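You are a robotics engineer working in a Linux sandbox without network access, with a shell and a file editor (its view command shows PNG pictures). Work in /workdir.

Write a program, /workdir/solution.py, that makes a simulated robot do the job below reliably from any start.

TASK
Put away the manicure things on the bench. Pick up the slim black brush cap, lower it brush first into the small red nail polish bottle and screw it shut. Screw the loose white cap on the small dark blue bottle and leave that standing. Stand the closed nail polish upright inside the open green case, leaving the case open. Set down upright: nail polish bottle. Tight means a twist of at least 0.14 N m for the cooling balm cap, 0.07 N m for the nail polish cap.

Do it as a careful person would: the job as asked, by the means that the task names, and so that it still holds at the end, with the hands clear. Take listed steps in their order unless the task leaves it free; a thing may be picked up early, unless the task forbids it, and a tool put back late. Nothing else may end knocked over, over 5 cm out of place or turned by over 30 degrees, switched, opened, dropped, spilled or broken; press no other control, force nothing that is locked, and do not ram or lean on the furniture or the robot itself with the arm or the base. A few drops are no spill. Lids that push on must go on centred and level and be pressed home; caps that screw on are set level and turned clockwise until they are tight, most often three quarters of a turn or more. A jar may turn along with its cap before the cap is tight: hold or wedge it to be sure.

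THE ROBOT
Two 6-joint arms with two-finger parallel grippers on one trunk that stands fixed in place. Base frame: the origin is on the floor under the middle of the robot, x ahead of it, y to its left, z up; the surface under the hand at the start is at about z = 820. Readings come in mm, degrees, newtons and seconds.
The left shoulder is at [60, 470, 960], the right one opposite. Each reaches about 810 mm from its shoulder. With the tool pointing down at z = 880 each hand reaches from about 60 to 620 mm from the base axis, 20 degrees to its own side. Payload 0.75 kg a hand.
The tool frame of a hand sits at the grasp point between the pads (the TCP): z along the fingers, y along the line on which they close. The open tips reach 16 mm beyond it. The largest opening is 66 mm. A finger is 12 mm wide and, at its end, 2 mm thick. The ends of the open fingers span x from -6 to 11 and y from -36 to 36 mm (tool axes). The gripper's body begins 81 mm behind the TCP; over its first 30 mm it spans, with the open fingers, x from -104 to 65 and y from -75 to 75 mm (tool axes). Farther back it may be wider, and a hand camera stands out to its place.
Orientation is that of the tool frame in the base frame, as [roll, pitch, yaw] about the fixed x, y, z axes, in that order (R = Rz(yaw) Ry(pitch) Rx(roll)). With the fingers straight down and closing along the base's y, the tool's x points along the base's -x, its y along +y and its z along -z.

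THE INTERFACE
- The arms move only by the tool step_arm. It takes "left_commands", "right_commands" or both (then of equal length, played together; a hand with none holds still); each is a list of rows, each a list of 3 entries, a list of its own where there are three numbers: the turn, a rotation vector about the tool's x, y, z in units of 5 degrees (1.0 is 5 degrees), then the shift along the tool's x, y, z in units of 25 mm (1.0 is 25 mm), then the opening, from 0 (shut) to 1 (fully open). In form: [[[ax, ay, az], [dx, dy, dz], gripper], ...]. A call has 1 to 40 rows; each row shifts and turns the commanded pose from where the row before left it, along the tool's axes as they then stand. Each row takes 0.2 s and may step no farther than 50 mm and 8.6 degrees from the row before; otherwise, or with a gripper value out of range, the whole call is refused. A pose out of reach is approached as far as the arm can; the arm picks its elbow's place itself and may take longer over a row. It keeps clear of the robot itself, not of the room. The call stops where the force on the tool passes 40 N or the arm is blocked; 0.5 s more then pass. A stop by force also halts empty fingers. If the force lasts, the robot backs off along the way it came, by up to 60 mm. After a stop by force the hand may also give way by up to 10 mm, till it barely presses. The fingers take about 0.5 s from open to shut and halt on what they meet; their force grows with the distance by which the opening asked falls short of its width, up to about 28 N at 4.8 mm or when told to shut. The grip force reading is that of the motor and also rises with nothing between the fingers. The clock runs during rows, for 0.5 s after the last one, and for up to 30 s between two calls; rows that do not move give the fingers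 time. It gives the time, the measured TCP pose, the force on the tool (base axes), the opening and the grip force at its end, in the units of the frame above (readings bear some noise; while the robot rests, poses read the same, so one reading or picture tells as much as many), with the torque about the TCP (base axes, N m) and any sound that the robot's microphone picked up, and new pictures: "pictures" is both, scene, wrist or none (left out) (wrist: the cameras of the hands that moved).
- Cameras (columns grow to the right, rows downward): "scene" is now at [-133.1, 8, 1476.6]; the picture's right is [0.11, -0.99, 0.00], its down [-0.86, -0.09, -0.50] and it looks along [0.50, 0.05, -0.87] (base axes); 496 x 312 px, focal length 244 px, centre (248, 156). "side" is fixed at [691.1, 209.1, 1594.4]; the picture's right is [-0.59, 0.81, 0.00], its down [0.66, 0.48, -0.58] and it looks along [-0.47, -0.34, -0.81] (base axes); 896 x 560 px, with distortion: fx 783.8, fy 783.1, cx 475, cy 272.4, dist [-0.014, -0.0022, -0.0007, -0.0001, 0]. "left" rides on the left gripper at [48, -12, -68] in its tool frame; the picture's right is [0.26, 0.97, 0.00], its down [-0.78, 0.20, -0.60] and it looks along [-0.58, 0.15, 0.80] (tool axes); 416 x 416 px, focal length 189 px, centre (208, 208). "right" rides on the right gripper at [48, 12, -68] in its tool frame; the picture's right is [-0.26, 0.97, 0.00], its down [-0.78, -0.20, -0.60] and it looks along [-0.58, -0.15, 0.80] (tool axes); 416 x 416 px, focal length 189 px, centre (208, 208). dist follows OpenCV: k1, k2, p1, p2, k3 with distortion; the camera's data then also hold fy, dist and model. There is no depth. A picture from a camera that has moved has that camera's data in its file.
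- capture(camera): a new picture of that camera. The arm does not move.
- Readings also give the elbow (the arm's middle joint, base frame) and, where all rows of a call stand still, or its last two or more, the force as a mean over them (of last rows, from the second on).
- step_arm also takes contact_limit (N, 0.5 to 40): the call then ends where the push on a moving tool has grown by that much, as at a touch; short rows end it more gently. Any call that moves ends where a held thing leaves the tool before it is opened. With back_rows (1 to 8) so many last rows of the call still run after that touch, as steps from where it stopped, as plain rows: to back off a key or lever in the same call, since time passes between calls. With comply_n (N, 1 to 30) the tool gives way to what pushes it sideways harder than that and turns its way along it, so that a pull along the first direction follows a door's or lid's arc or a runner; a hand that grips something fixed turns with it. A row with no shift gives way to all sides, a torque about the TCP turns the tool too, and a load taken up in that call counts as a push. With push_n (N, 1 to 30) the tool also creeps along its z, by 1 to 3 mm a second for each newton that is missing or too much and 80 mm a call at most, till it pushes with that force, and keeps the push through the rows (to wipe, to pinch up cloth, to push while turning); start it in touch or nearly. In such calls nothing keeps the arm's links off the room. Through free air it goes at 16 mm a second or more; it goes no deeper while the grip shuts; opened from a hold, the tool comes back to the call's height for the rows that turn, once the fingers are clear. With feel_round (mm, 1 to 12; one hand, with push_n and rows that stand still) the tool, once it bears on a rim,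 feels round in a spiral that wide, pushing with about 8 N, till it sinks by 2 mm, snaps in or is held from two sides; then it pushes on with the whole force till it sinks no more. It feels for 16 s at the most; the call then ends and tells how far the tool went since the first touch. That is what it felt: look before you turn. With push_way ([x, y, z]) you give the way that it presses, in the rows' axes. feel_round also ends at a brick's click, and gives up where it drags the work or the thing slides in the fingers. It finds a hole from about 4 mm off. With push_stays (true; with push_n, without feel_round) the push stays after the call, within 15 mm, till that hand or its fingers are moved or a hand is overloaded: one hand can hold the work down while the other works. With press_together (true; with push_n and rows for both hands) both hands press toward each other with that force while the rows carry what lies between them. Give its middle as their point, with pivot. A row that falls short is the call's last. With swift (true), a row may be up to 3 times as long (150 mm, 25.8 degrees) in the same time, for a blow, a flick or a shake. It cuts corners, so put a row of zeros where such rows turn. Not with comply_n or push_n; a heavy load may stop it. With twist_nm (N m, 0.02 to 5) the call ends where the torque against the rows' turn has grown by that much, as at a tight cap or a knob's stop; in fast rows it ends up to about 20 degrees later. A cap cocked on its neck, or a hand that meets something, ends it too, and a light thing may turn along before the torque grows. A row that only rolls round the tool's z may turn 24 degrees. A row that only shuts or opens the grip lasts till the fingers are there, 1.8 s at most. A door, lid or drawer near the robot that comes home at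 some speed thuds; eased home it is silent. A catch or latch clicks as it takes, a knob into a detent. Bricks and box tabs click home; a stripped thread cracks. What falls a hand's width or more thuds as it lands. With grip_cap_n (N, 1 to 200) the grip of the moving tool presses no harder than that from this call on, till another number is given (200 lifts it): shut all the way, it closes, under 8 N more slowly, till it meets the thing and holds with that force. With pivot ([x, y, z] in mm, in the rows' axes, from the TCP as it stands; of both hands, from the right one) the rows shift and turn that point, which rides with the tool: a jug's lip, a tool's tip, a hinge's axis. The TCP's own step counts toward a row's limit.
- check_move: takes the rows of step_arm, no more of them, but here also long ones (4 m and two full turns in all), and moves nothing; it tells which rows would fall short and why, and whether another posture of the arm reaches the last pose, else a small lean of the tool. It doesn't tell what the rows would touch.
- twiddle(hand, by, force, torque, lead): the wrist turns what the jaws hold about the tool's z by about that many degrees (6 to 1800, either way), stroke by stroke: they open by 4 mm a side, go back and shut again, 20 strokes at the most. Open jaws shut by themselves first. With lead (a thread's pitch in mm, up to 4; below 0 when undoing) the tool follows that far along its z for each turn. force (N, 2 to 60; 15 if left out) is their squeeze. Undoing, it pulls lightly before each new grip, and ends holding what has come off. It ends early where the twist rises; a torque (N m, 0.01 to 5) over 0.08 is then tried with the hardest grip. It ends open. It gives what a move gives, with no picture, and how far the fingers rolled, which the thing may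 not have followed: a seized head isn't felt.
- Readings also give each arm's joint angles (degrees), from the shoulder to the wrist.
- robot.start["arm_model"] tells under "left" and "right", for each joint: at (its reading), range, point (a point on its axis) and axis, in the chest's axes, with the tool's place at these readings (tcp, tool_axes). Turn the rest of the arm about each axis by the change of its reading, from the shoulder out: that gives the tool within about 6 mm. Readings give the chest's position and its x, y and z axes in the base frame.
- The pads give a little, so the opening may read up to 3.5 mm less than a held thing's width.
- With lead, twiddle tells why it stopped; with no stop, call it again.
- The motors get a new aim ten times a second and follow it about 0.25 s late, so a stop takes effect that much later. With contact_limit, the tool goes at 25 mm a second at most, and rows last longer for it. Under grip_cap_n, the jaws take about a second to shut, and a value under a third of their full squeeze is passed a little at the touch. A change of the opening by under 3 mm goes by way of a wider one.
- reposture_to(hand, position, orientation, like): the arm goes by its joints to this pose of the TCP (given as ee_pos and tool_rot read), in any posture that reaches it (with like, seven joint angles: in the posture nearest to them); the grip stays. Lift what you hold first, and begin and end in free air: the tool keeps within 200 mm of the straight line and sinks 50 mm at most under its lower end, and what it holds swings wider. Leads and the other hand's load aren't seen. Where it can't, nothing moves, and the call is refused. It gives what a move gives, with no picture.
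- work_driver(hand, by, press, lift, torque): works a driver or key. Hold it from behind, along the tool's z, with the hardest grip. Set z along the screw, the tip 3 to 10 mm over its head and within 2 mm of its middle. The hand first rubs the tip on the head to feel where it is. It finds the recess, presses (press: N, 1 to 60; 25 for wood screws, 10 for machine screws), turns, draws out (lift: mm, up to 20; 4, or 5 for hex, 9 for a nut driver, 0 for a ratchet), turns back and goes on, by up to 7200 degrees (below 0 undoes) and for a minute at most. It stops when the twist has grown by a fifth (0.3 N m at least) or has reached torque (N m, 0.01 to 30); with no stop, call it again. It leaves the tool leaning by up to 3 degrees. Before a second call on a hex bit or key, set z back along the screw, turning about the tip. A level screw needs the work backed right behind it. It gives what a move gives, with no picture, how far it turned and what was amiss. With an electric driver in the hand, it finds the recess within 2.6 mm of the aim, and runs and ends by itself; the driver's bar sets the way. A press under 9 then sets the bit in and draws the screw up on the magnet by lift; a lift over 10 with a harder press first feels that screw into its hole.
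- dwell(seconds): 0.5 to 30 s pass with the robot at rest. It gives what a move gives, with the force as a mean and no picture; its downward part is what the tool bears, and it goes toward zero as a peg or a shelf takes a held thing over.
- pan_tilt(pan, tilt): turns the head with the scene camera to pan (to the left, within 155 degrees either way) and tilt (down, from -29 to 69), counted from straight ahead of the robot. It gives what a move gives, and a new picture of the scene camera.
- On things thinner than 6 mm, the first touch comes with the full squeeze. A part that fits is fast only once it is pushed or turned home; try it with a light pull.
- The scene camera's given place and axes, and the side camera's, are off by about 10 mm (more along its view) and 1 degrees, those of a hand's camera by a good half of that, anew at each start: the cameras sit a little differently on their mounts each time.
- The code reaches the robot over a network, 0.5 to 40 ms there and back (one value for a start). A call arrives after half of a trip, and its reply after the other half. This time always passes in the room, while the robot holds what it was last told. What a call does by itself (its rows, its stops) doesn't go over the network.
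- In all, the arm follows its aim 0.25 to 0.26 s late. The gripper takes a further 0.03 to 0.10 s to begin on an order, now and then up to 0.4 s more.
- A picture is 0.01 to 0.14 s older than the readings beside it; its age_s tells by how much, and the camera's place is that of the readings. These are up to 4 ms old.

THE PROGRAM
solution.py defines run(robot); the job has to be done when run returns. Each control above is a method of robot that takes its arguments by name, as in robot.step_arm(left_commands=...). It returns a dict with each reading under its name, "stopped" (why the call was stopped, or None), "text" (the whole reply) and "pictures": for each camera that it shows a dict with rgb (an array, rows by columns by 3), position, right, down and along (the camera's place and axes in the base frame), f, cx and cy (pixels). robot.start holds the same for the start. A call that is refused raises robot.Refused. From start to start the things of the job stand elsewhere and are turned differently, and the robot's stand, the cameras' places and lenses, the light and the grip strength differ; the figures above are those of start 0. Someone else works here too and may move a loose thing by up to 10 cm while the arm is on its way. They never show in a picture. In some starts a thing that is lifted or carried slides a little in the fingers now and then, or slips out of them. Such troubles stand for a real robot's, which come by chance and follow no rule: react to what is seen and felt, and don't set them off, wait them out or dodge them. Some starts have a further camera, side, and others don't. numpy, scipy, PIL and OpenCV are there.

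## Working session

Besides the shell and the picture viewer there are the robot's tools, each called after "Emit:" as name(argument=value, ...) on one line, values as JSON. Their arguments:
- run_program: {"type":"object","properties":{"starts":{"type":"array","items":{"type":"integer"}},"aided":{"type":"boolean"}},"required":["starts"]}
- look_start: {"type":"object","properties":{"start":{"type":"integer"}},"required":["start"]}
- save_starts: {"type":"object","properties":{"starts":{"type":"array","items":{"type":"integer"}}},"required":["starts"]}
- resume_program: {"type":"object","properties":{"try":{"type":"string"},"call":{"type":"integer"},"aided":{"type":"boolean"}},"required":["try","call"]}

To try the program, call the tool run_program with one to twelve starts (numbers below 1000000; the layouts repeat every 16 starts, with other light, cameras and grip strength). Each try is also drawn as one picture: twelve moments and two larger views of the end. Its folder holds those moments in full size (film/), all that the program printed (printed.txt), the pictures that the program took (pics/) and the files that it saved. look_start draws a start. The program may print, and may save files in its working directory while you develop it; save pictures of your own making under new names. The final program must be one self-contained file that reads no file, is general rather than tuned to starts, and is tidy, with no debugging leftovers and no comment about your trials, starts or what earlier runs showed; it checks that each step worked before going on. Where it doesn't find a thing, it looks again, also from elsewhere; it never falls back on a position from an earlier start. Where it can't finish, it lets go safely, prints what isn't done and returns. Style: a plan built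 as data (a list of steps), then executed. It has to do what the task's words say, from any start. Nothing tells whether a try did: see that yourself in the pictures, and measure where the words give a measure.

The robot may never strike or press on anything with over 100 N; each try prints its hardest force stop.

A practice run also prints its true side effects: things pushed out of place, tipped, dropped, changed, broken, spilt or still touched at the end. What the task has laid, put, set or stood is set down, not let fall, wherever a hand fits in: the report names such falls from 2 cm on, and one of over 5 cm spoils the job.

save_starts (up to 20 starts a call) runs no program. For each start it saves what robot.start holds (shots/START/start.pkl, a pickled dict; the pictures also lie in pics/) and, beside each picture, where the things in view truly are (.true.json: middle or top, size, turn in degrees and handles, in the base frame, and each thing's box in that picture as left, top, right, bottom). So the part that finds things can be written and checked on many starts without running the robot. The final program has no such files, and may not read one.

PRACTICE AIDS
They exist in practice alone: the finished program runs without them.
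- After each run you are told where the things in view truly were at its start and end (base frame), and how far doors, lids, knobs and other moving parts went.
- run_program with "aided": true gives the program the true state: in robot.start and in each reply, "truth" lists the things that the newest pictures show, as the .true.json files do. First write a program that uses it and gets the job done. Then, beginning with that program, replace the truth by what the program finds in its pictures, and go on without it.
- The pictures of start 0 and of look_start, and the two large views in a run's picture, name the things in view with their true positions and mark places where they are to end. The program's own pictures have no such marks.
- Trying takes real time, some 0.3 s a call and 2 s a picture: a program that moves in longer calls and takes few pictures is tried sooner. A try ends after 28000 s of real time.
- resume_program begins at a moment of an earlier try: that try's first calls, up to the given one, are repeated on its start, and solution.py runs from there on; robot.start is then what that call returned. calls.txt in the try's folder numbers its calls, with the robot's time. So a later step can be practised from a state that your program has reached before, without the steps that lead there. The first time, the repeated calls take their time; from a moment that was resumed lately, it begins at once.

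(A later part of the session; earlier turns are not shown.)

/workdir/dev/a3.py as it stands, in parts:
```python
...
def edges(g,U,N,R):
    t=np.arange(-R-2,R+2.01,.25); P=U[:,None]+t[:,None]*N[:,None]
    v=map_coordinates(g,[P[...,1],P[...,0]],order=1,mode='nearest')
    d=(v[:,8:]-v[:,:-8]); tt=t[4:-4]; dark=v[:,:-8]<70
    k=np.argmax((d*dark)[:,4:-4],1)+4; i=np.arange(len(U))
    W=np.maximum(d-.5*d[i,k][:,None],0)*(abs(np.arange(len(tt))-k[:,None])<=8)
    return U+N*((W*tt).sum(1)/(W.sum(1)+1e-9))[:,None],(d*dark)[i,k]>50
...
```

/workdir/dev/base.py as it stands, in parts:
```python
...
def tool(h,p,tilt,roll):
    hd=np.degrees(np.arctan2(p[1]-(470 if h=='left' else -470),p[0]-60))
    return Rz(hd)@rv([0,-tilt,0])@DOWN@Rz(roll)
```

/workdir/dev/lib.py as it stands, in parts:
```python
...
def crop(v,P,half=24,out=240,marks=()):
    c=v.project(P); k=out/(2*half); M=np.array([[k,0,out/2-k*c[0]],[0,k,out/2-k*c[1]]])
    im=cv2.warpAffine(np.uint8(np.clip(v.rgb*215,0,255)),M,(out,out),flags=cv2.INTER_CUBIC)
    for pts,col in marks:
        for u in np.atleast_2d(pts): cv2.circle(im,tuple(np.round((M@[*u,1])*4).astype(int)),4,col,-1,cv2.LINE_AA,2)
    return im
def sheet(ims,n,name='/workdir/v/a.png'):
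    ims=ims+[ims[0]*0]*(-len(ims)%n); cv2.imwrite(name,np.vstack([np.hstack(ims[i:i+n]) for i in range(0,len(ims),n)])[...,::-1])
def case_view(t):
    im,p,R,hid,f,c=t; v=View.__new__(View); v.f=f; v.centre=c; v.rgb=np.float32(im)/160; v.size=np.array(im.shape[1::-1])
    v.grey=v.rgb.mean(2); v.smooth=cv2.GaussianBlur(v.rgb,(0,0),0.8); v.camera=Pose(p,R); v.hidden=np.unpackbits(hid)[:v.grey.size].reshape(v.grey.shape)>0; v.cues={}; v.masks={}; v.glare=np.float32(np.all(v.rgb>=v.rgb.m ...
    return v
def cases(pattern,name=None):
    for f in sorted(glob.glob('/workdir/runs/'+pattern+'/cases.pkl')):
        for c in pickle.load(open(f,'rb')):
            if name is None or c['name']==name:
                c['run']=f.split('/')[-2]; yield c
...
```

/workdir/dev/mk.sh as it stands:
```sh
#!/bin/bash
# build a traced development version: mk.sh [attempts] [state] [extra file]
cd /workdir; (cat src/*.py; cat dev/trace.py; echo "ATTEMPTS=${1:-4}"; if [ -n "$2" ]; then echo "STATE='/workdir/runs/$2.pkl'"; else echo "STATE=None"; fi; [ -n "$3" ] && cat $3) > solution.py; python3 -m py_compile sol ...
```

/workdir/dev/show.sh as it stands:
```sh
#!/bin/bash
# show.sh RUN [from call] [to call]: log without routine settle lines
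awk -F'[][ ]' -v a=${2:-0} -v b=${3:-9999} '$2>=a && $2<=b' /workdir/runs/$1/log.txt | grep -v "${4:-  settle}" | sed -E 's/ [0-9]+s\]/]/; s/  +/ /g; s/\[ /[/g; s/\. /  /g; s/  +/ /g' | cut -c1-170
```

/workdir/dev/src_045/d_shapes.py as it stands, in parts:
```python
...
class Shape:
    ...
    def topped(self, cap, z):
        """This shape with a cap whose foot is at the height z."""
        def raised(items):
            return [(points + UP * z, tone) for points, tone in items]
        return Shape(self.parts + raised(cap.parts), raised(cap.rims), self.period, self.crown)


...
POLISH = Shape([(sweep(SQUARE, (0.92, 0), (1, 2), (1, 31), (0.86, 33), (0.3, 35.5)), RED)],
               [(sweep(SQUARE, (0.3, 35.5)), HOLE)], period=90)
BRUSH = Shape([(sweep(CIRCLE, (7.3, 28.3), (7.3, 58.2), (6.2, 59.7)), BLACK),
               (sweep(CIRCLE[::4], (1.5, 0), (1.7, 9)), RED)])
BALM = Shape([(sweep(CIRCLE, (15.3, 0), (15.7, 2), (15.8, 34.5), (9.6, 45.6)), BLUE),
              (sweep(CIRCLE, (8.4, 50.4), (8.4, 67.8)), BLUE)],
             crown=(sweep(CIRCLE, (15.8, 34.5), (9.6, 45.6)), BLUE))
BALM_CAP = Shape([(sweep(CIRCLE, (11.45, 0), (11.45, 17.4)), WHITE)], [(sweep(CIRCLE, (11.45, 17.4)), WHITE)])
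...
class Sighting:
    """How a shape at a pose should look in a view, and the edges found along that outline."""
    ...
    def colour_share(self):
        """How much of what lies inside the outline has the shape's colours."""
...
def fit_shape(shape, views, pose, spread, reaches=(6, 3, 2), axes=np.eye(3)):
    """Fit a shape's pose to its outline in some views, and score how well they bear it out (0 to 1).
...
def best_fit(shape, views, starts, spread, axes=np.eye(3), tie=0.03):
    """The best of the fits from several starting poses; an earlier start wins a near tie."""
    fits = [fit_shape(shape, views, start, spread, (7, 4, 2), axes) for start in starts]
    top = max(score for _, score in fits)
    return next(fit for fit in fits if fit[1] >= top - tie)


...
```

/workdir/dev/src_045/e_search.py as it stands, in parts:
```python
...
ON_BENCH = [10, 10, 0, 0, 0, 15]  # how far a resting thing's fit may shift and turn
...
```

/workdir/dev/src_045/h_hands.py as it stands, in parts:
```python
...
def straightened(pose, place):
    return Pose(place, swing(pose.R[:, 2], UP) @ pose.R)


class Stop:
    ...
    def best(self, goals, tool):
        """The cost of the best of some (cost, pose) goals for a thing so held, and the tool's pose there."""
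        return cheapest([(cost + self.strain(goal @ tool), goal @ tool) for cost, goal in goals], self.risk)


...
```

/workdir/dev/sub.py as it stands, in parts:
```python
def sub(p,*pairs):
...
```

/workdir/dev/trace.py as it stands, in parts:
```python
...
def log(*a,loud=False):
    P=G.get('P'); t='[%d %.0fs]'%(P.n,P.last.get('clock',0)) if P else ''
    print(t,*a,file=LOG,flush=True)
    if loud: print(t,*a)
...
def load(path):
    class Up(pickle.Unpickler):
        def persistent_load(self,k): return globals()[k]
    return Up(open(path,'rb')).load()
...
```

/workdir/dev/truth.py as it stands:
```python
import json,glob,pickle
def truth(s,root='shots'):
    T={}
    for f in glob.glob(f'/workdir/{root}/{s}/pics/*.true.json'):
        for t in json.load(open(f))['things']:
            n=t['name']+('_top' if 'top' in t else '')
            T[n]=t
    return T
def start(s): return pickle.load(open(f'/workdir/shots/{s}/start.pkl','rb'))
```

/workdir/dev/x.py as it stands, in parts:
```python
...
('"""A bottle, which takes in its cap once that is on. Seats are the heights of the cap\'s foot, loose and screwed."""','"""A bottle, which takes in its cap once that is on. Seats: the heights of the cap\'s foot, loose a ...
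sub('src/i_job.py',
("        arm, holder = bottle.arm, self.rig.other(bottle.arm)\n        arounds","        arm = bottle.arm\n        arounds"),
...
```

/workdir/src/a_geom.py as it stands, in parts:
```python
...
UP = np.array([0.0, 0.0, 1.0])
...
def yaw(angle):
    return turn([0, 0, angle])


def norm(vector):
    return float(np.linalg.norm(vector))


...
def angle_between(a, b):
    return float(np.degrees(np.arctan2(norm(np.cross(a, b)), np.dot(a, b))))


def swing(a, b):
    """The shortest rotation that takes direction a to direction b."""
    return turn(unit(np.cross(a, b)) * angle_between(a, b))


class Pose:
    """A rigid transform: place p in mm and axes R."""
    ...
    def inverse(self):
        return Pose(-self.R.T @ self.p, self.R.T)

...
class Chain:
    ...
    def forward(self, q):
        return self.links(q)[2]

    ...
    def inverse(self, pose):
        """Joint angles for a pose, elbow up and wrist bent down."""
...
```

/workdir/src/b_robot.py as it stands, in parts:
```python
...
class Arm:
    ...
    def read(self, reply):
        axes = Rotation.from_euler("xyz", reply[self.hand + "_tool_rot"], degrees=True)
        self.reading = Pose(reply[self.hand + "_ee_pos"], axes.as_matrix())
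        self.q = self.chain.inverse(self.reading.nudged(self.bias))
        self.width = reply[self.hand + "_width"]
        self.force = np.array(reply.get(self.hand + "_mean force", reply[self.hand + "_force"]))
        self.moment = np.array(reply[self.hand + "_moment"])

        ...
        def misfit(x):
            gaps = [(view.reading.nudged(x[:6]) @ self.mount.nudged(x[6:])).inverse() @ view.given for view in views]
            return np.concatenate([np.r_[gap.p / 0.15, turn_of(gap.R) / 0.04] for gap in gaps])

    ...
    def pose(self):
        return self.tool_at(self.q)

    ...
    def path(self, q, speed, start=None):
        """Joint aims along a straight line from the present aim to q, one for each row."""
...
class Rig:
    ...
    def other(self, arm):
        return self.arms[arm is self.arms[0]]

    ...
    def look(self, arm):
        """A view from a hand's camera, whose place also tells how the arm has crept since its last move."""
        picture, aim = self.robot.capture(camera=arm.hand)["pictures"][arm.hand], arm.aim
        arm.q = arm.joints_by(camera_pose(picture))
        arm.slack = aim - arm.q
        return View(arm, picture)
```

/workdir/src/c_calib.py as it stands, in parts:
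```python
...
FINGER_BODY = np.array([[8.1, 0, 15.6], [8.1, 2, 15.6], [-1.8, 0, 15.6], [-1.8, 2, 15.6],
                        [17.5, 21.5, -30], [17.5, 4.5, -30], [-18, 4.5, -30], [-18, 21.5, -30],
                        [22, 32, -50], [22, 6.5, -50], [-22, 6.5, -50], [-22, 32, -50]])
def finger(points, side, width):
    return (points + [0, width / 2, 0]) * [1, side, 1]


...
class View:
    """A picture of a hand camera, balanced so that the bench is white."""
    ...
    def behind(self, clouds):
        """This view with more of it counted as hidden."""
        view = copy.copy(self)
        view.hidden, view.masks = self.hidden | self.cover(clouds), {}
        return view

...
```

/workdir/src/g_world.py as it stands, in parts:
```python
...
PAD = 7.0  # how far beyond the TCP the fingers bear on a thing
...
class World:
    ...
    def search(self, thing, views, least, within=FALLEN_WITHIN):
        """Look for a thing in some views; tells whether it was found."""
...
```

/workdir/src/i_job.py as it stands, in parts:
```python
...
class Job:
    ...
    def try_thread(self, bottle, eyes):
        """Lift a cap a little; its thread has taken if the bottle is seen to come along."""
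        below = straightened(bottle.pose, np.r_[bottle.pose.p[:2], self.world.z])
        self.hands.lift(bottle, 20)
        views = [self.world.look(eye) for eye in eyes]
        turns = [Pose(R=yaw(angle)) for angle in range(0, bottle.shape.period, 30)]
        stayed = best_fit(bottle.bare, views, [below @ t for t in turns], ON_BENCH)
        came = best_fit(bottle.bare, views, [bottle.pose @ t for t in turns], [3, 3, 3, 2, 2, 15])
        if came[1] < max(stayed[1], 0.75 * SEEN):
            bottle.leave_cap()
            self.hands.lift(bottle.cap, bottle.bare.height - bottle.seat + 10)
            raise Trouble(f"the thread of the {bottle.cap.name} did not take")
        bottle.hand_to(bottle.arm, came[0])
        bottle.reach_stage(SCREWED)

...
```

```bash
cd /workdir; cp -r src dev/src_049; dev/show.sh 049_start210 160 175 xxxx | cut -c1-170; echo; dev/show.sh 049_start222 192 260 | cut -c1-150; echo; dev/show.sh 049_start218 24 30| cut -c1-150
```

```text
[160] fit 0.90 white cap [390.7 0.9 0 ] tilt0.0 | err[0.5 0.6 -0.3] tilt0 yaw-90.0 
[160] settle r [390.2 -0 84.4] q6 5 F[-18 -27 -4.] w40.5 off [-0.5 -0.9 6.4]
[162] settle r [391.9 1.7 27.8] q6 5 F[5 6 4.] w40.5 off [1.2 0.8 0.8]
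[163] settle r [390.8 0.5 18.8] q6 5 F[5 7 6.] w40.5 off [0.1 -0.3 0.8]
[164] grip r [390 0.5 17.7] q6 6 F[3 3 5.] w21.8
[167] settle r [389.3 -0.8 41 ] q6 5 F[-1 -2 -9.] w21.7 off [-0.7 -1.3 -4.7]
[168] STOP stopped in row 9 (right hand): the force on the tool passed its limit at 40 N (the readings are from after the stop); the commanded pose is now the me
[168] travel r [392.9 -12.5 96.6] q6 -15 F[-6 -10 -2.] w21.7 off [-52.3 77.3 -11 ] 0.3s
[168] TROUBLE put the white cap on the blue bottle : a move was stopped in row 9 (right hand): the force on the tool passed its limit at 40 N (the readings are from after
[168] == (from 158) put the white cap on the blue bottle rel 189 326
[169] travel r [442.7 -87.3 96.7] q6 -169 F[22 24 2.] w21.7 off [-2.5 2.5 -10.9] 0.2s
[170] fit 0.97 blue bottle [445.3 -90.4 0 ] tilt0.0 | err[1.1 0.4 -0.1] tilt0 yaw-103.0 
[171] travel l [276.8 -54.2 61.7] q6 91 F[1 -5 5.] w66.0 off [3 1.3 -8.3] 0.1s
[173] fit 0.81 white cap [442.1 -89.1 80.1] tilt0.8 inhand[-0.9 0 -0.2] a0.5 w21.7 | err[1 -0.3 -0.2] tilt0 yaw76.0 
[173] fit 0.98 blue bottle [445.3 -90.3 0 ] tilt0.0 | err[1.1 0.5 -0.1] tilt0 yaw-103.0 
[173] pair w [-2.3 -2.6 -11.9] [-1.6 -3.2]
[174] settle r [445.5 -90.7 98.2] q6 -170 F[-0 0 -5.] w21.7 off [-0.6 -1 0.3]

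[193] travel l [360.8 -15.7 150.8] q6 159 F[2 -1 5.] w21.6 off [0.7 -0.2 5.5] 0.4s
[194] travel r [360.9 -96.7 160.9] q6 92 F[-10 -10 -1.] w49.5 off [1.2 -1 -4.1] 0.0s
[196] fit 0.39 blue bottle [362.7 -65.5 100.2] tilt51.5 inhand[-7.9 0 -3.2] a8.6 w21.6 | err[-0 0.3 -1.7] tilt45 yaw151.0 
[200] grip r [360.7 -53.4 119.3] q6 101 F[-7 -8 2.] w32.0
[201] grip l [360.8 -15 147.7] q6 158 F[1 -1 4.] w40.6
[205] fit 0.35 blue bottle [363.7 -64.3 99.6] tilt51.3 inhand[-1.2 -0 1.1] a89.7 w31.8 | err[-0.3 0.4 -1.2] tilt45 yaw151.0 FAIL
[205] regrip False
[206] grip l [352 10.8 159.2] q6 170 F[9 -9 -5.] w59.0
[207] TROUBLE tighten the white cap : the blue bottle can't be made out in the fingers
[207] == (from 190) tighten the white cap rel 288 128
[207] meeting [320 14.8 908.1] 0.1s
[208] travel l [288.1 379.1 200.9] q6 0 F[11 -6 3.] w59.0 off [-1.9 -0.9 0.9] 0.1s
[209] travel r [318.2 13.3 85.3] q6 100 F[-8 -12 3.] w31.8 off [-1.8 -1.6 -0.7] 0.0s
[210] travel l [316.5 97.8 153.7] q6 10 F[-9 10 -0.] w40.7 off [-1.5 1.6 -2.5] 0.0s
[212] fit 0.40 blue bottle [316.5 7.8 62.4] tilt38.9 inhand[-0.1 -1.4 2.7] a83.4 w31.7 | err[-1.7 0.6 -2.2] tilt39 yaw146.0 
[216] grip l [318 51.7 118.4] q6 20 F[-8 11 2.] w21.2
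[217] grip r [319.3 14.8 85.6] q6 100 F[-7 -9 1.] w49.7
[219] travel r [289.6 -380.8 200.7] q6 -3 F[11 6 4.] w49.7 off [-0.4 -0.8 0.7] 0.0s
[220] travel l [472.7 170 101 ] q6 -9 F[9 -5 3.] w21.1 off [-0.8 0.3 1.8] 0.1s
[221] fit 0.84 blue bottle [471.9 169.5 40.7] tilt0.9 inhand[0.5 0 -10.5] a0.1 w21.1 | err[-3 3.5 9.6] tilt4 yaw97.0 
[226] lower False foot 9.8 l [475.1 170.8 70.2] q6 -10 F[-14 10 2.] w21.1
[227] grip l [475.1 170.7 68.5] q6 -9 F[-13 9 0.] w41.3
[229] fit 0.97 blue bottle [475.6 168 0 ] tilt0.0 | err[-0.4 0.5 -0.1] tilt0 yaw97.0 
[229] == (from 207) right what has fallen rel 288 111
[229] plan blue bottle left lean0 q6 -8 h64 18.0 1.8s
[230] travel l [476.4 168 140.9] q6 -8 F[-17 12 -5.] w41.3 off [0.8 -0 9.9] 0.0s
[231] fit 0.96 blue bottle [475.1 168.1 0 ] tilt0.0 | err[-0.9 0.6 -0.1] tilt0 yaw97.0 
[241] grip l [475.2 168.6 70.9] q6 -8 F[-17 12 -1.] w21.9
[244] travel l [406.2 169.5 101.4] q6 -3 F[16 -13 -2.] w21.9 off [1.3 -0.6 2.6] 0.0s
[245] fit 0.93 blue bottle [406.7 169.3 30.6] tilt0.4 inhand[-0.2 0 -0.1] a0.6 w21.9 | err[-0.5 -0.2 0.5] tilt0 yaw97.0 
[252] lower True foot 1.0 l [403.2 171.8 71.8] q6 -3 F[-2 1 -0.] w21.9
[253] grip l [403.2 171.7 71.9] q6 -3 F[-1 1 -1.] w41.1
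[255] fit 0.88 blue bottle [405.9 169.3 0 ] tilt0.0 | err[-1.1 -0.2 -0.1] tilt0 yaw97.0 
[255] == (from 229) make room for the blue bottle rel 288 111
[255] plan blue bottle left lean0 q6 162 h64 18.0 0.0s
[256] travel l [406.7 170.6 139.7] q6 162 F[-14 11 -4.] w41.1 off [0.8 1.2 8.7] 0.1s
[257] fit 0.92 blue bottle [405.5 169.2 0 ] tilt0.0 | err[-1.5 -0.3 -0.1] tilt0 yaw97.0 

[24] search True 16 nail polish [454 -205.8 0 ] tilt0.0 | err[-2 2.2 2.5] tilt0 yaw-121.0
[24] search True 16 blue bottle [334.5 64 0 ] tilt0.0 | err[-3.5 2 1.7] tilt0 yaw-95.0
[24] search True 16 brush cap [397.5 -198.1 0 ] tilt0.0 | err[-2.5 1.9 1.6] tilt0 yaw-90.0
[24] search True 16 white cap [336.8 2 0 ] tilt0.0 | err[-3.2 2 1.5] tilt0 yaw-90.0
[24] search True 16 green case [317.4 282.9 0 ] tilt0.0 | err[-3.6 2.9 1.8] tilt0 yaw-39.0
[24] z 821.8 [-3.2 2 1.8] 5s
[24] == (from 0) look over the bench rel 329 355
[24] plan nail polish right lean0 q6 62 h16 18.0 1.2s
[25] travel l [287.9 381.5 202.4] q6 -3 F[10 -5 3.] w66.1 off [-2.1 1.5 2.4] 0.1s
[26] travel r [454.8 -203.9 83.8] q6 62 F[2 3 6.] w44.1 off [0.9 1.9 0.8] 0.1s
[27] search True 1 nail polish [471 -147.9 0 ] tilt0.0 | err[1.3 1.1 0.8] tilt0 yaw-126.0
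[27] fit 0.00 nail polish [471 -147.9 0 ] tilt0.0 | err[1.3 1.1 0.8] tilt0 yaw-126.0 FAIL
[27] TROUBLE make room for the nail polish : the nail polish is not as it was
[27] == (from 24) make room for the nail polish rel 324 355
[27] plan nail polish right lean24 q6 -87 h16 18.0 0.8s
[29] travel r [449.7 -132.8 77.2] q6 -87 F[2 4 6.] w44.1 off [0.9 -0.7 0 ] 0.2s
[30] fit 0.79 nail polish [471.3 -148 0 ] tilt0.0 | err[1.6 1 0.8] tilt0 yaw-126.0 
```

```bash
cd /workdir; cat > dev/a67.py <<'EOF'
exec(open('/workdir/dev/lib.py').read())
ims=[]
shape=BALM.topped(BALM_CAP,53.0)
for c in cases('049_start222','blue bottle'):
    if c['tool'] is not None and c['n'] in (196,205,212,221):
        V=[case_view(t) for t in c['views']]; p=Pose(c['p'],c['R']); tool=Pose(*c['tool'])
        q,s=best_fit(shape,V,[p],[3,0.7,5,1,5,3],tool.R)
        out=[]
        for v in V:
            S=Sighting(shape,q,v,2); m=abs(S.misfit(q))<1; d=(q(shape.middle)-v.camera.p)@v.camera.R[:,2]
            ims.append(crop(v,q(shape.middle),55*189/d,330,[(S.edges[m],(0,255,0)),(S.edges[~m],(255,0,0))])[::-1,::-1].copy()); out.append((int(m.sum()),int(S.tried),round(float(S.colour_share()),2)))
        print(c['run'],c['n'],'%.2f'%s,out,'prior tilt %.1f fit %.1f'%(angle_between(p.R[:,2],UP),angle_between(q.R[:,2],UP)),c['truth']['tilt'],'prior err',p(UP*34)-c['truth']['centre']-c['off'])
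sheet(ims[:8],4)
EOF
python3 dev/a67.py; dev/show.sh 049_start222 170 193 | cut -c1-150
```

```text
049_start222 196 0.44 [(42, 135, 0.82), (56, 113, 0.88)] prior tilt 48.2 fit 46.5 45 prior err [-0.32 -0.34 -0.75]
049_start222 205 0.28 [(26, 132, 0.72), (43, 137, 0.89)] prior tilt 51.2 fit 49.1 45 prior err [-0.81  0.42 -1.17]
049_start222 212 0.41 [(64, 134, 0.89), (33, 89, 0.92)] prior tilt 45.2 fit 38.9 39 prior err [-0.67 -0.13 -2.69]
049_start222 221 0.72 [(77, 111, 0.92)] prior tilt 0.9 fit 8.9 4 prior err [-1.14  3.28 -1.03]
[174] fit 0.91 white cap [405.2 170.4 71.8] tilt1.8 inhand[-0.3 0 -1.9] a0.1 w21.6 | err[-0.8 0.2 -0.5] tilt2 yaw15.0 
[174] fit 1.00 blue bottle [404.9 170.1 0 ] tilt0.0 | err[-1.1 -0.4 -0.1] tilt0 yaw-122.0 
[174] pair w [-0 -0.3 -3.9] [0 0.]
[176] enter True b [0 0 0.] at [-1 0.1 4.3] l [404.5 171.1 79.7] q6 161 F[2 -1 6.] w21.6
[180] lower True foot -0.1 l [405.5 169.5 72.4] q6 160 F[2 -2 10.] w21.6
[182] == (from 149) put the white cap on the blue bottle rel 288 223
[183] travel r [236.4 116 58.9] q6 85 F[1 8 -7.] w65.2 off [-1.8 -1 -11.1] 0.0s
[185] twist 326 l [404.5 164.1 69.2] q6 -166 F[-2 -2 13.] w21.6 T 0.08
[190] thread True [0.33, 0.49]
[190] == (from 182) screw the white cap on rel 288 111
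[190] meeting [360.1 -15.4 967.3] 0.2s
[191] travel r [290.9 -381.7 199.6] q6 -5 F[8 4 -1.] w65.2 off [0.9 -1.7 -0.4] 0.0s
[193] travel l [360.8 -15.7 150.8] q6 159 F[2 -1 5.] w21.6 off [0.7 -0.2 5.5] 0.4s
```

View /workdir/v/a.png

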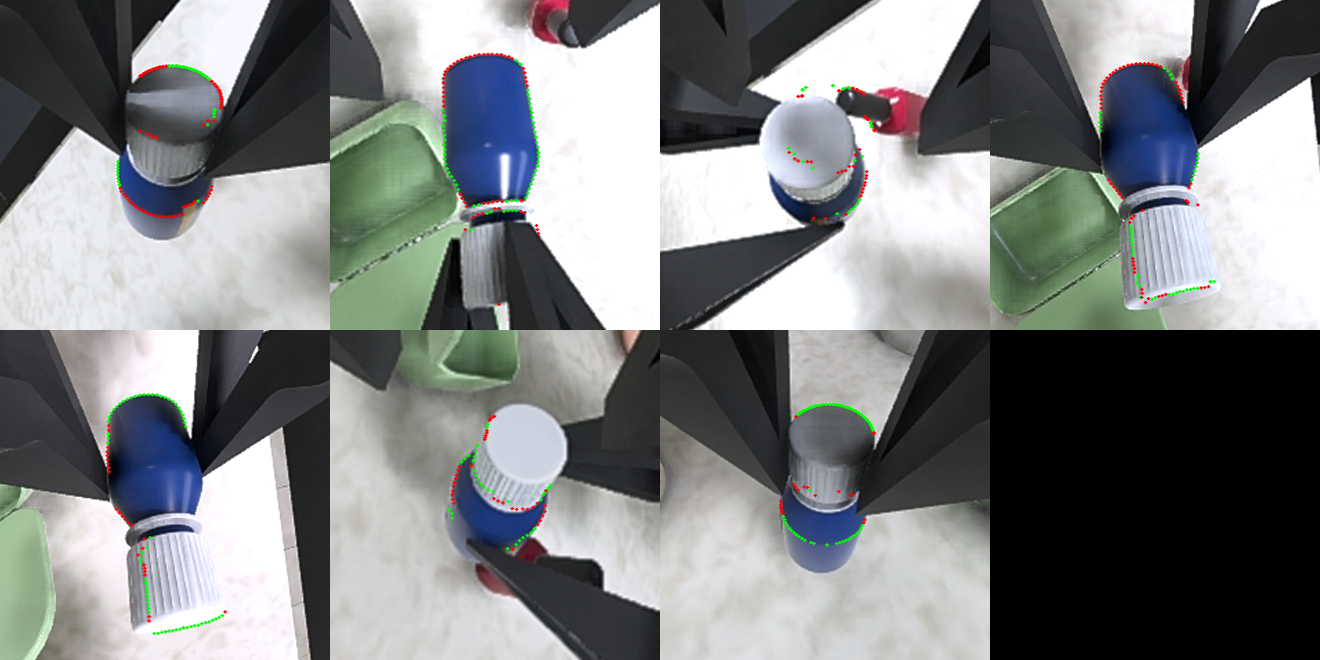

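```bash
cd /workdir; cat > dev/a68.py <<'EOF'
exec(open('/workdir/dev/lib.py').read())
np.set_printoptions(precision=1)
SH={'blue bottle':BALM.topped(BALM_CAP,53.0),'nail polish':POLISH.topped(BRUSH,8.0)}
for name in SH:
  for c in cases('04[89]*',name):
    if c['tool'] is not None and c['stage']==2 and len(c['views'])==2:
        V=[case_view(t) for t in c['views']]; p=Pose(c['p'],c['R']); tool=Pose(*c['tool']); shape=SH[name]
        held=tool.inverse()@p
        if held.R[2,2]>-0.5: continue
        R=swing(p.R[:,2],-tool.R[:,2])@p.R; top=p(UP*(shape.height-8)); p0=Pose(top-R[:,2]*(shape.height-8),R)
        a,sa=fit_shape(shape,V[:1],p0,[3,0.7,5,0,0,0],(7,4,2),tool.R); b,sb=fit_shape(shape,V[1:],p0,[4,4,4,0,0,5],(9,6,4,2))
        h=34 if name[0]=='b' else 17.5
        print(c['run'][4:].replace('start',''),name[0],c['n'],'prior a%.1f'%angle_between(held.R[:,2],-UP),'tilt tool %.1f truth %d'%(angle_between(-tool.R[:,2],UP),c['truth']['tilt']),'%.2f %.2f'%(sa,sb),'b-a',(b.p-a.p)@tool.R,'h%.0f'%(tool.p[2]-c['z']))
EOF
python3 dev/a68.py
```

```text
103 b 189 prior a4.3 tilt tool 45.0 truth 44 0.86 0.86 b-a [-1.8 -1.4  1.2] h110
33 b 256 prior a2.6 tilt tool 45.0 truth 44 0.91 0.89 b-a [-1.4 -2.4  3.3] h110
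40 b 191 prior a7.2 tilt tool 44.8 truth 45 0.88 0.87 b-a [-2.1  1.9  2.9] h109
43 b 186 prior a3.6 tilt tool 45.0 truth 46 0.90 0.91 b-a [-2.1  2.4  2. ] h111
48 b 228 prior a7.2 tilt tool 44.7 truth 45 0.85 0.76 b-a [-0.9  2.   1.4] h142
97 b 196 prior a2.6 tilt tool 44.3 truth 44 0.81 0.82 b-a [-1.3  0.1  3.1] h105
210 b 203 prior a1.7 tilt tool 45.0 truth 44 0.68 0.89 b-a [2.6 4.2 1.3] h111
211 b 209 prior a6.3 tilt tool 45.1 truth 46 0.85 0.89 b-a [-2.1  3.6  0.4] h108
212 b 220 prior a6.4 tilt tool 44.9 truth 46 0.77 0.89 b-a [-0.9  3.2  1.4] h107
213 b 211 prior a1.2 tilt tool 45.0 truth 45 0.88 0.86 b-a [-1.4  0.3  2.8] h110
214 b 179 prior a5.2 tilt tool 45.0 truth 45 0.86 0.86 b-a [-1.6 -1.2  0.1] h112
217 b 215 prior a6.3 tilt tool 44.9 truth 43 0.62 0.85 b-a [-3.8 -1.4  1.3] h145
218 b 187 prior a3.9 tilt tool 45.0 truth 43 0.78 0.91 b-a [-3.4 -2.6  0.1] h109
220 b 215 prior a0.7 tilt tool 45.0 truth 44 0.74 0.86 b-a [-3.7 -0.4  1.4] h144
221 b 197 prior a5.0 tilt tool 45.2 truth 45 0.85 0.79 b-a [ 0.4 -1.4  1.6] h109
222 b 196 prior a10.2 tilt tool 45.1 truth 45 0.39 0.86 b-a [ 13.3  -4.4 -14.5] h149
222 b 271 prior a0.2 tilt tool 45.2 truth 45 0.83 0.82 b-a [-3.3 -2.5  3.1] h151
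223 b 187 prior a2.7 tilt tool 44.9 truth 45 0.84 0.79 b-a [-2.3  0.2  1.7] h112
103 n 96 prior a7.9 tilt tool 44.7 truth 46 0.60 1.00 b-a [ 0.6  5.7 -2.9] h103
33 n 80 prior a6.8 tilt tool 44.8 truth 47 0.75 0.99 b-a [ 0.   1.3 -2.1] h106
40 n 104 prior a2.9 tilt tool 45.4 truth 45 0.80 1.00 b-a [-0.2  4.6 -1.2] h147
43 n 71 prior a8.0 tilt tool 44.9 truth 47 0.79 0.71 b-a [ 4.4  5.7 -4.9] h107
48 n 107 prior a2.5 tilt tool 44.9 truth 45 0.68 0.85 b-a [-1.8  6.2 -2.1] h139
97 n 73 prior a5.6 tilt tool 45.2 truth 48 0.73 0.72 b-a [ 2.1  2.5 -7. ] h104
210 n 73 prior a6.9 tilt tool 44.9 truth 48 0.65 0.79 b-a [9.  8.8 0.2] h101
211 n 105 prior a6.8 tilt tool 45.7 truth 46 0.67 0.95 b-a [-0.   5.6 -6.2] h117
212 n 124 prior a5.7 tilt tool 45.2 truth 47 0.81 0.81 b-a [ 5.5  5.8 -9.5] h106
213 n 69 prior a6.2 tilt tool 45.3 truth 48 0.75 0.90 b-a [ 4.1  3.6 -8.3] h107
214 n 67 prior a7.7 tilt tool 44.8 truth 47 0.75 0.64 b-a [5.8 5.8 0.2] h103
217 n 79 prior a4.3 tilt tool 45.5 truth 48 0.70 0.96 b-a [ 1.   1.8 -4. ] h102
218 n 99 prior a8.1 tilt tool 44.9 truth 45 0.70 0.98 b-a [-0.3  1.3 -3.2] h140
220 n 96 prior a8.7 tilt tool 44.4 truth 45 0.67 1.00 b-a [ 1.3  0.8 -3.6] h103
221 n 78 prior a3.4 tilt tool 45.0 truth 47 0.72 0.90 b-a [ 0.7 -0.5 -3.4] h104
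222 n 77 prior a8.2 tilt tool 44.7 truth 45 0.77 0.83 b-a [ 0.2  0.8 -6. ] h174
223 n 69 prior a7.9 tilt tool 44.7 truth 44 0.64 0.97 b-a [-1.2  0.7 -2.1] h175
```

```bash
cd /workdir; for d in runs/04[0289]_*; do [ -f $d/log.txt ] && echo -n "$(grep -h '  thread' $d/log.txt | sed -E 's/.*thread (.)[a-z]* \[(.*), (.*)\]/\1\2:\3/' | tr '\n' ' ')| "; done; echo; cat > dev/a69.py <<'EOF'
exec(open('/workdir/dev/lib.py').read())
import re,io
src=open('/workdir/dev/trace.py').read()
class Up(pickle.Unpickler):
    def persistent_load(self,k): return globals()[k]
for d in sorted(glob.glob('/workdir/runs/04[89]_*')):
    L=open(d+'/log.txt').read(); out=[]
    for w,b in(('tighten the brush','polish'),('tighten the white','balm')):
        n=re.search(r'== \(from (\d+)\) '+w,L).group(1); job,_=Up(open(f'{d}/state_{n}.pkl','rb')).load(); t=getattr(job.world,b)
        if t.arm: out.append('%s axis %s pad %s tool tilt %.1f'%(b[0],np.degrees(t.in_hand.R[:2,2]).round(1),(t.in_hand(UP*t.cap_grip.height)-UP*PAD).round(1),angle_between(t.arm.pose.R[:,2],-UP)))
    print(d[-8:],' | '.join(out))
EOF
python3 dev/a69.py
```

```text
T0.28:0.71 T0.28:0.62 | T0.22:0.57 T0.14:0.59 | T0.22:0.52 T0.32:0.62 | T0.28:0.61 T0.16:0.62 | T0.28:0.67 T0.2:0.57 | T0.12:0.65 T0.22:0.65 | T0.27:0.69 T0.17:0.48 | T0.21:0.63 T0.24:0.54 | T0.19:0.66 T0.23:0.4 | T0.22:0.54 T0.19:0.5 | T0.23:0.73 T0.31:0.64 | T0.25:0.64 T0.12:0.57 | T0.14:0.57 T0.22:0.45 | T0.3:0.74 T0.22:0.61 | T0.26:0.65 T0.2:0.58 | T0.26:0.73 T0.22:0.56 | T0.27:0.71 T0.23:0.53 | T0.29:0.67 T0.28:0.69 | T0.21:0.69 T0.18:0.62 | T0.24:0.63 T0.31:0.67 | T0.18:0.55 T0.22:0.54 | T0.26:0.58 T0.19:0.68 | T0.26:0.62 T0.19:0.67 | T0.28:0.64 T0.22:0.67 | T0.24:0.57 T0.17:0.64 | T0.11:0.61 T0.18:0.6 | T0.26:0.76 T0.12:0.53 | T0.2:0.77 T0.3:0.56 | T0.13:0.64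 T0.21:0.61 | T0.18:0.58 T0.33:0.49 | T0.2:0.61 T0.28:0.67 | 
start103 p axis [7.7 1.6] pad [ 4.3  0.9 -0.5] tool tilt 1.8 | b axis [-3.1  3. ] pad [-4.9  2.5 -1.8] tool tilt 1.6
_start33 p axis [6.4 2.2] pad [ 3.5  1.5 -0.6] tool tilt 2.4 | b axis [-2.   1.7] pad [-0.7  0.6 -0.6] tool tilt 0.8
_start40 p axis [ 2.9 -0.1] pad [-0.3 -0.4 -0.8] tool tilt 2.1 | b axis [-4.7  5.5] pad [-2.6  2.2  3.4] tool tilt 2.1
_start43 p axis [7.5 2.6] pad [1.9 1.9 0.4] tool tilt 3.1 | b axis [ 3.  -2.1] pad [ 0.4 -1.  -0.6] tool tilt 0.4
_start48 p axis [ 2.4 -0.5] pad [-1.2 -0.8 -1.8] tool tilt 1.6 | b axis [1.9 6.9] pad [ 0.2  3.5 -1.2] tool tilt 2.8
_start97 p axis [5.6 0.5] pad [ 2.2  0.  -1.1] tool tilt 3.9 | b axis [-1.3  2.2] pad [-0.1  0.9 -0.6] tool tilt 0.8
start210 p axis [6.7 1.3] pad [ 1.6  0.6 -0.1] tool tilt 2.5 | b axis [1.7 0.4] pad [0.7 0.4 0.6] tool tilt 1.6
start211 p axis [6.7 1.2] pad [1.8 0.6 1. ] tool tilt 2.8 | b axis [5.  3.7] pad [1.8 2.  0.1] tool tilt 2.9
start212 p axis [5.7 0.1] pad [-0.6 -0.1 -0.7] tool tilt 3.7 | b axis [4.4 4.6] pad [0.7 2.3 0.2] tool tilt 1.8
start213 p axis [6.1 1. ] pad [ 1.7  0.2 -2.5] tool tilt 3.9 | b axis [0.6 1.1] pad [ 0.4  1.1 -0. ] tool tilt 2.3
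start214 p axis [7.6 1. ] pad [ 3.4  1.  -1.1] tool tilt 2.0 | b axis [3.4 3.8] pad [ 1.   1.6 -2.2] tool tilt 2.9
start217 p axis [ 4.3 -0.2] pad [ 1.3 -0.2 -5.7] tool tilt 2.0 | b axis [5.3 3.4] pad [ 1.7  0.8 -2.8] tool tilt 3.2
start218 p axis [7.6 2.7] pad [ 2.7  1.6 -1. ] tool tilt 2.1 | b axis [-1.  -3.8] pad [-1.1 -2.9 -1.5] tool tilt 2.4
start220 p axis [8.5 1.7] pad [ 3.9  0.8 -0.6] tool tilt 2.7 | b axis [0.2 0.7] pad [-0.8 -0.3 -2.5] tool tilt 4.8
start221 p axis [ 3.4 -0.3] pad [ 1.2 -0.3 -4.3] tool tilt 1.6 | b axis [-0.8  5. ] pad [ 0.3  2.7 -3.2] tool tilt 2.0
start222 p axis [8.1 1.5] pad [ 4.4  1.1 -3.8] tool tilt 2.3 | b axis [-8.5  5.4] pad [-6.8  3.8  0. ] tool tilt 2.1
start223 p axis [7.8 1.6] pad [4.  1.1 2.1] tool tilt 4.0 | b axis [ 1.7 -2.1] pad [ 0.2 -0.9 -0.3] tool tilt 2.6
```

```bash
cd /workdir; cat > dev/a70.py <<'EOF'
exec(open('/workdir/dev/lib.py').read())
import re,io
np.set_printoptions(precision=1)
class Up(pickle.Unpickler):
    def persistent_load(self,k): return globals()[k]
def pic(f):
    j=json.load(open(f[:-4]+'.json')); j['rgb']=cv2.imread(f)[...,::-1]; return j
def view_now(d,w,a):
    cam=a.chain.forward(a.q)@a.mount; best=min(glob.glob(f'{d}/pics/*_{a.hand}.json'),key=lambda f:norm(np.array(json.load(open(f))['position'])-cam.p))
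    o=w.rig.other(a); return View(a,pic(best[:-5]+'.png')).behind([o.pose(finger(FINGER_BODY,s,o.width)) for s in (-1,1)])
for d in sorted(glob.glob('/workdir/runs/04[89]_*')):
    L=open(d+'/log.txt').read(); out=[]
    for w,b in(('tighten the brush','polish'),('tighten the white','balm')):
        n=re.search(r'== \(from (\d+)\) '+w,L).group(1); job,_=Up(open(f'{d}/state_{n}.pkl','rb')).load(); t=getattr(job.world,b); a=t.arm
        V=[view_now(d,job.world,x) for x in (a,job.rig.other(a))]
        h=t.cap_grip.height; R=swing(t.pose.R[:,2],-a.pose.R[:,2])@t.pose.R; p0=Pose(a.pose(UP*PAD)-R[:,2]*h,R)
        below=straightened(p0,np.r_[p0.p[:2],job.world.z]); turns=[Pose(R=yaw(x)) for x in range(0,t.shape.period,30)]
        s=''
        for W in (V,[v.behind([p0(t.shape.parts[len(t.bare.parts)][0])]) for v in V]):
            st=best_fit(t.bare,W,[below@x for x in turns],ON_BENCH); c=best_fit(t.bare,W,[p0@x for x in turns],[3,3,3,2,2,15])
            s+=' %.2f:%.2f ax%s'%(st[1],c[1],np.degrees((a.pose.R.T@c[0].R)[:2,2]))
        m=[l for l in L.split('\n') if ' fit ' in l and 'inhand' in l and int(l[1:].split()[0])>int(n)][0]
        out.append(b[0]+s+' meet '+re.search(r' a[\d.]+',m).group(0)+' lift %.0f'%(p0.p[2]-job.world.z))
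    print(d[-3:],' | '.join(out))
EOF
python3 dev/a70.py
```

```text
103 p 0.27:0.65 ax[7.5 1.6] 0.38:0.95 ax[2.6 0. ] meet  a7.8 lift 14 | b 0.21:0.60 ax[1.1 3.6] 0.31:0.85 ax[1.6 3.2] meet  a3.1 lift 18
t33 p 0.23:0.71 ax[6.4 2. ] 0.31:0.94 ax[ 2.5 -0.1] meet  a6.4 lift 18 | b 0.21:0.58 ax[-2.5  2. ] 0.35:0.86 ax[-2.   1.4] meet  a2.0 lift 19
t40 p 0.28:0.72 ax[3.7 0.6] 0.40:0.97 ax[ 2.2 -0.3] meet  a2.9 lift 16 | b 0.25:0.52 ax[-6.9  3.5] 0.30:0.94 ax[2.9 1.9] meet  a0.3 lift 17
t43 p 0.30:0.63 ax[8.5 2. ] 0.41:0.99 ax[2.9 0.1] meet  a7.5 lift 17 | b 0.29:0.67 ax[4.3 1.9] 0.39:0.94 ax[ 3. -2.] meet  a3.0 lift 17
t48 p 0.24:0.69 ax[ 1.7 -1. ] 0.34:1.00 ax[ 1.6 -1.1] meet  a2.4 lift 16 | b 0.18:0.62 ax[1.4 6.3] 0.27:0.98 ax[ 3.5 -1.1] meet  a2.0 lift 18
t97 p 0.25:0.67 ax[6.  1.4] 0.36:0.96 ax[ 3.5 -1.3] meet  a5.6 lift 19 | b 0.31:0.66 ax[-1.2  1.8] 0.36:0.92 ax[-0.9  1.9] meet  a1.3 lift 18
210 p 0.15:0.54 ax[ 4.2 -0.2] 0.23:0.76 ax[ 3.1 -0.7] meet  a6.8 lift 19 | b 0.23:0.54 ax[ 0.5 -0.7] 0.34:0.76 ax[ 0.6 -0.9] meet  a3.0 lift 18
211 p 0.24:0.59 ax[6.6 1. ] 0.33:0.94 ax[ 1.9 -0.6] meet  a6.7 lift 18 | b 0.19:0.63 ax[ 3.2 -2.1] 0.25:0.90 ax[ 3.6 -0.9] meet  a5.0 lift 20
212 p 0.15:0.61 ax[2.3 1.4] 0.19:0.99 ax[4.4 0.1] meet  a5.7 lift 20 | b 0.19:0.64 ax[ 3.1 -1.4] 0.30:1.00 ax[ 3.5 -0.8] meet  a1.4 lift 20
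213 p 0.15:0.63 ax[5.5 0.2] 0.19:0.94 ax[ 5.  -0.4] meet  a6.2 lift 18 | b 0.23:0.65 ax[0.  0.4] 0.32:0.98 ax[ 0.3 -2.2] meet  a0.6 lift 20
214 p 0.20:0.62 ax[ 0.5 -2.2] 0.30:0.79 ax[ 0.5 -1.4] meet  a7.6 lift 17 | b 0.18:0.63 ax[3.  2.5] 0.29:0.95 ax[3.  2.4] meet  a3.4 lift 16
217 p 0.13:0.60 ax[ 3.8 -0.6] 0.19:0.92 ax[ 3.4 -0.5] meet  a4.3 lift 14 | b 0.25:0.59 ax[ 3.4 -4.5] 0.35:0.93 ax[4.7 1.6] meet  a5.3 lift 12
218 p 0.27:0.73 ax[6.9 2.3] 0.37:0.97 ax[ 1.7 -0.3] meet  a7.6 lift 16 | b 0.20:0.54 ax[-1.6 -3.8] 0.26:0.88 ax[ 1.9 -1.3] meet  a3.1 lift 18
220 p 0.24:0.78 ax[8.4 1.6] 0.32:0.99 ax[5.3 0.6] meet  a8.5 lift 17 | b 0.30:0.54 ax[ 1.4 -1.7] 0.35:0.83 ax[-1.1  1.2] meet  a2.9 lift 16
221 p 0.22:0.64 ax[ 3.1 -0.5] 0.35:0.95 ax[ 2.7 -0.7] meet  a3.4 lift 17 | b 0.21:0.62 ax[ 0.  -3.3] 0.30:0.95 ax[ 0.1 -3.6] meet  a0.8 lift 18
222 p 0.18:0.62 ax[7.3 1.1] 0.33:0.96 ax[ 2.2 -0.4] meet  a8.1 lift 15 | b 0.35:0.61 ax[-2.9  1.2] 0.41:0.90 ax[-1.9  0.5] meet  a8.6 lift 17
223 p 0.24:0.60 ax[6.5 1.5] 0.30:0.91 ax[ 1.5 -2.2] meet  a7.8 lift 23 | b 0.28:0.68 ax[ 0.9 -2.7] 0.40:0.97 ax[ 1.2 -1.7] meet  a1.7 lift 22
```

```bash
cd /workdir; cat > /tmp/e.py <<'EOF'
import sys; sys.path.insert(0,'/workdir/dev')
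from sub import sub
sub('src/i_job.py',('''        views = [self.world.look(eye) for eye in eyes]
        turns =''','''        cap = bottle.pose(bottle.cap.shape.parts[0][0] + UP * bottle.seat)
        views = [self.world.look(eye).behind([cap]) for eye in eyes]
        turns ='''))
EOF
python3 /tmp/e.py; dev/mk.sh 20
```

```text
(no output)
```

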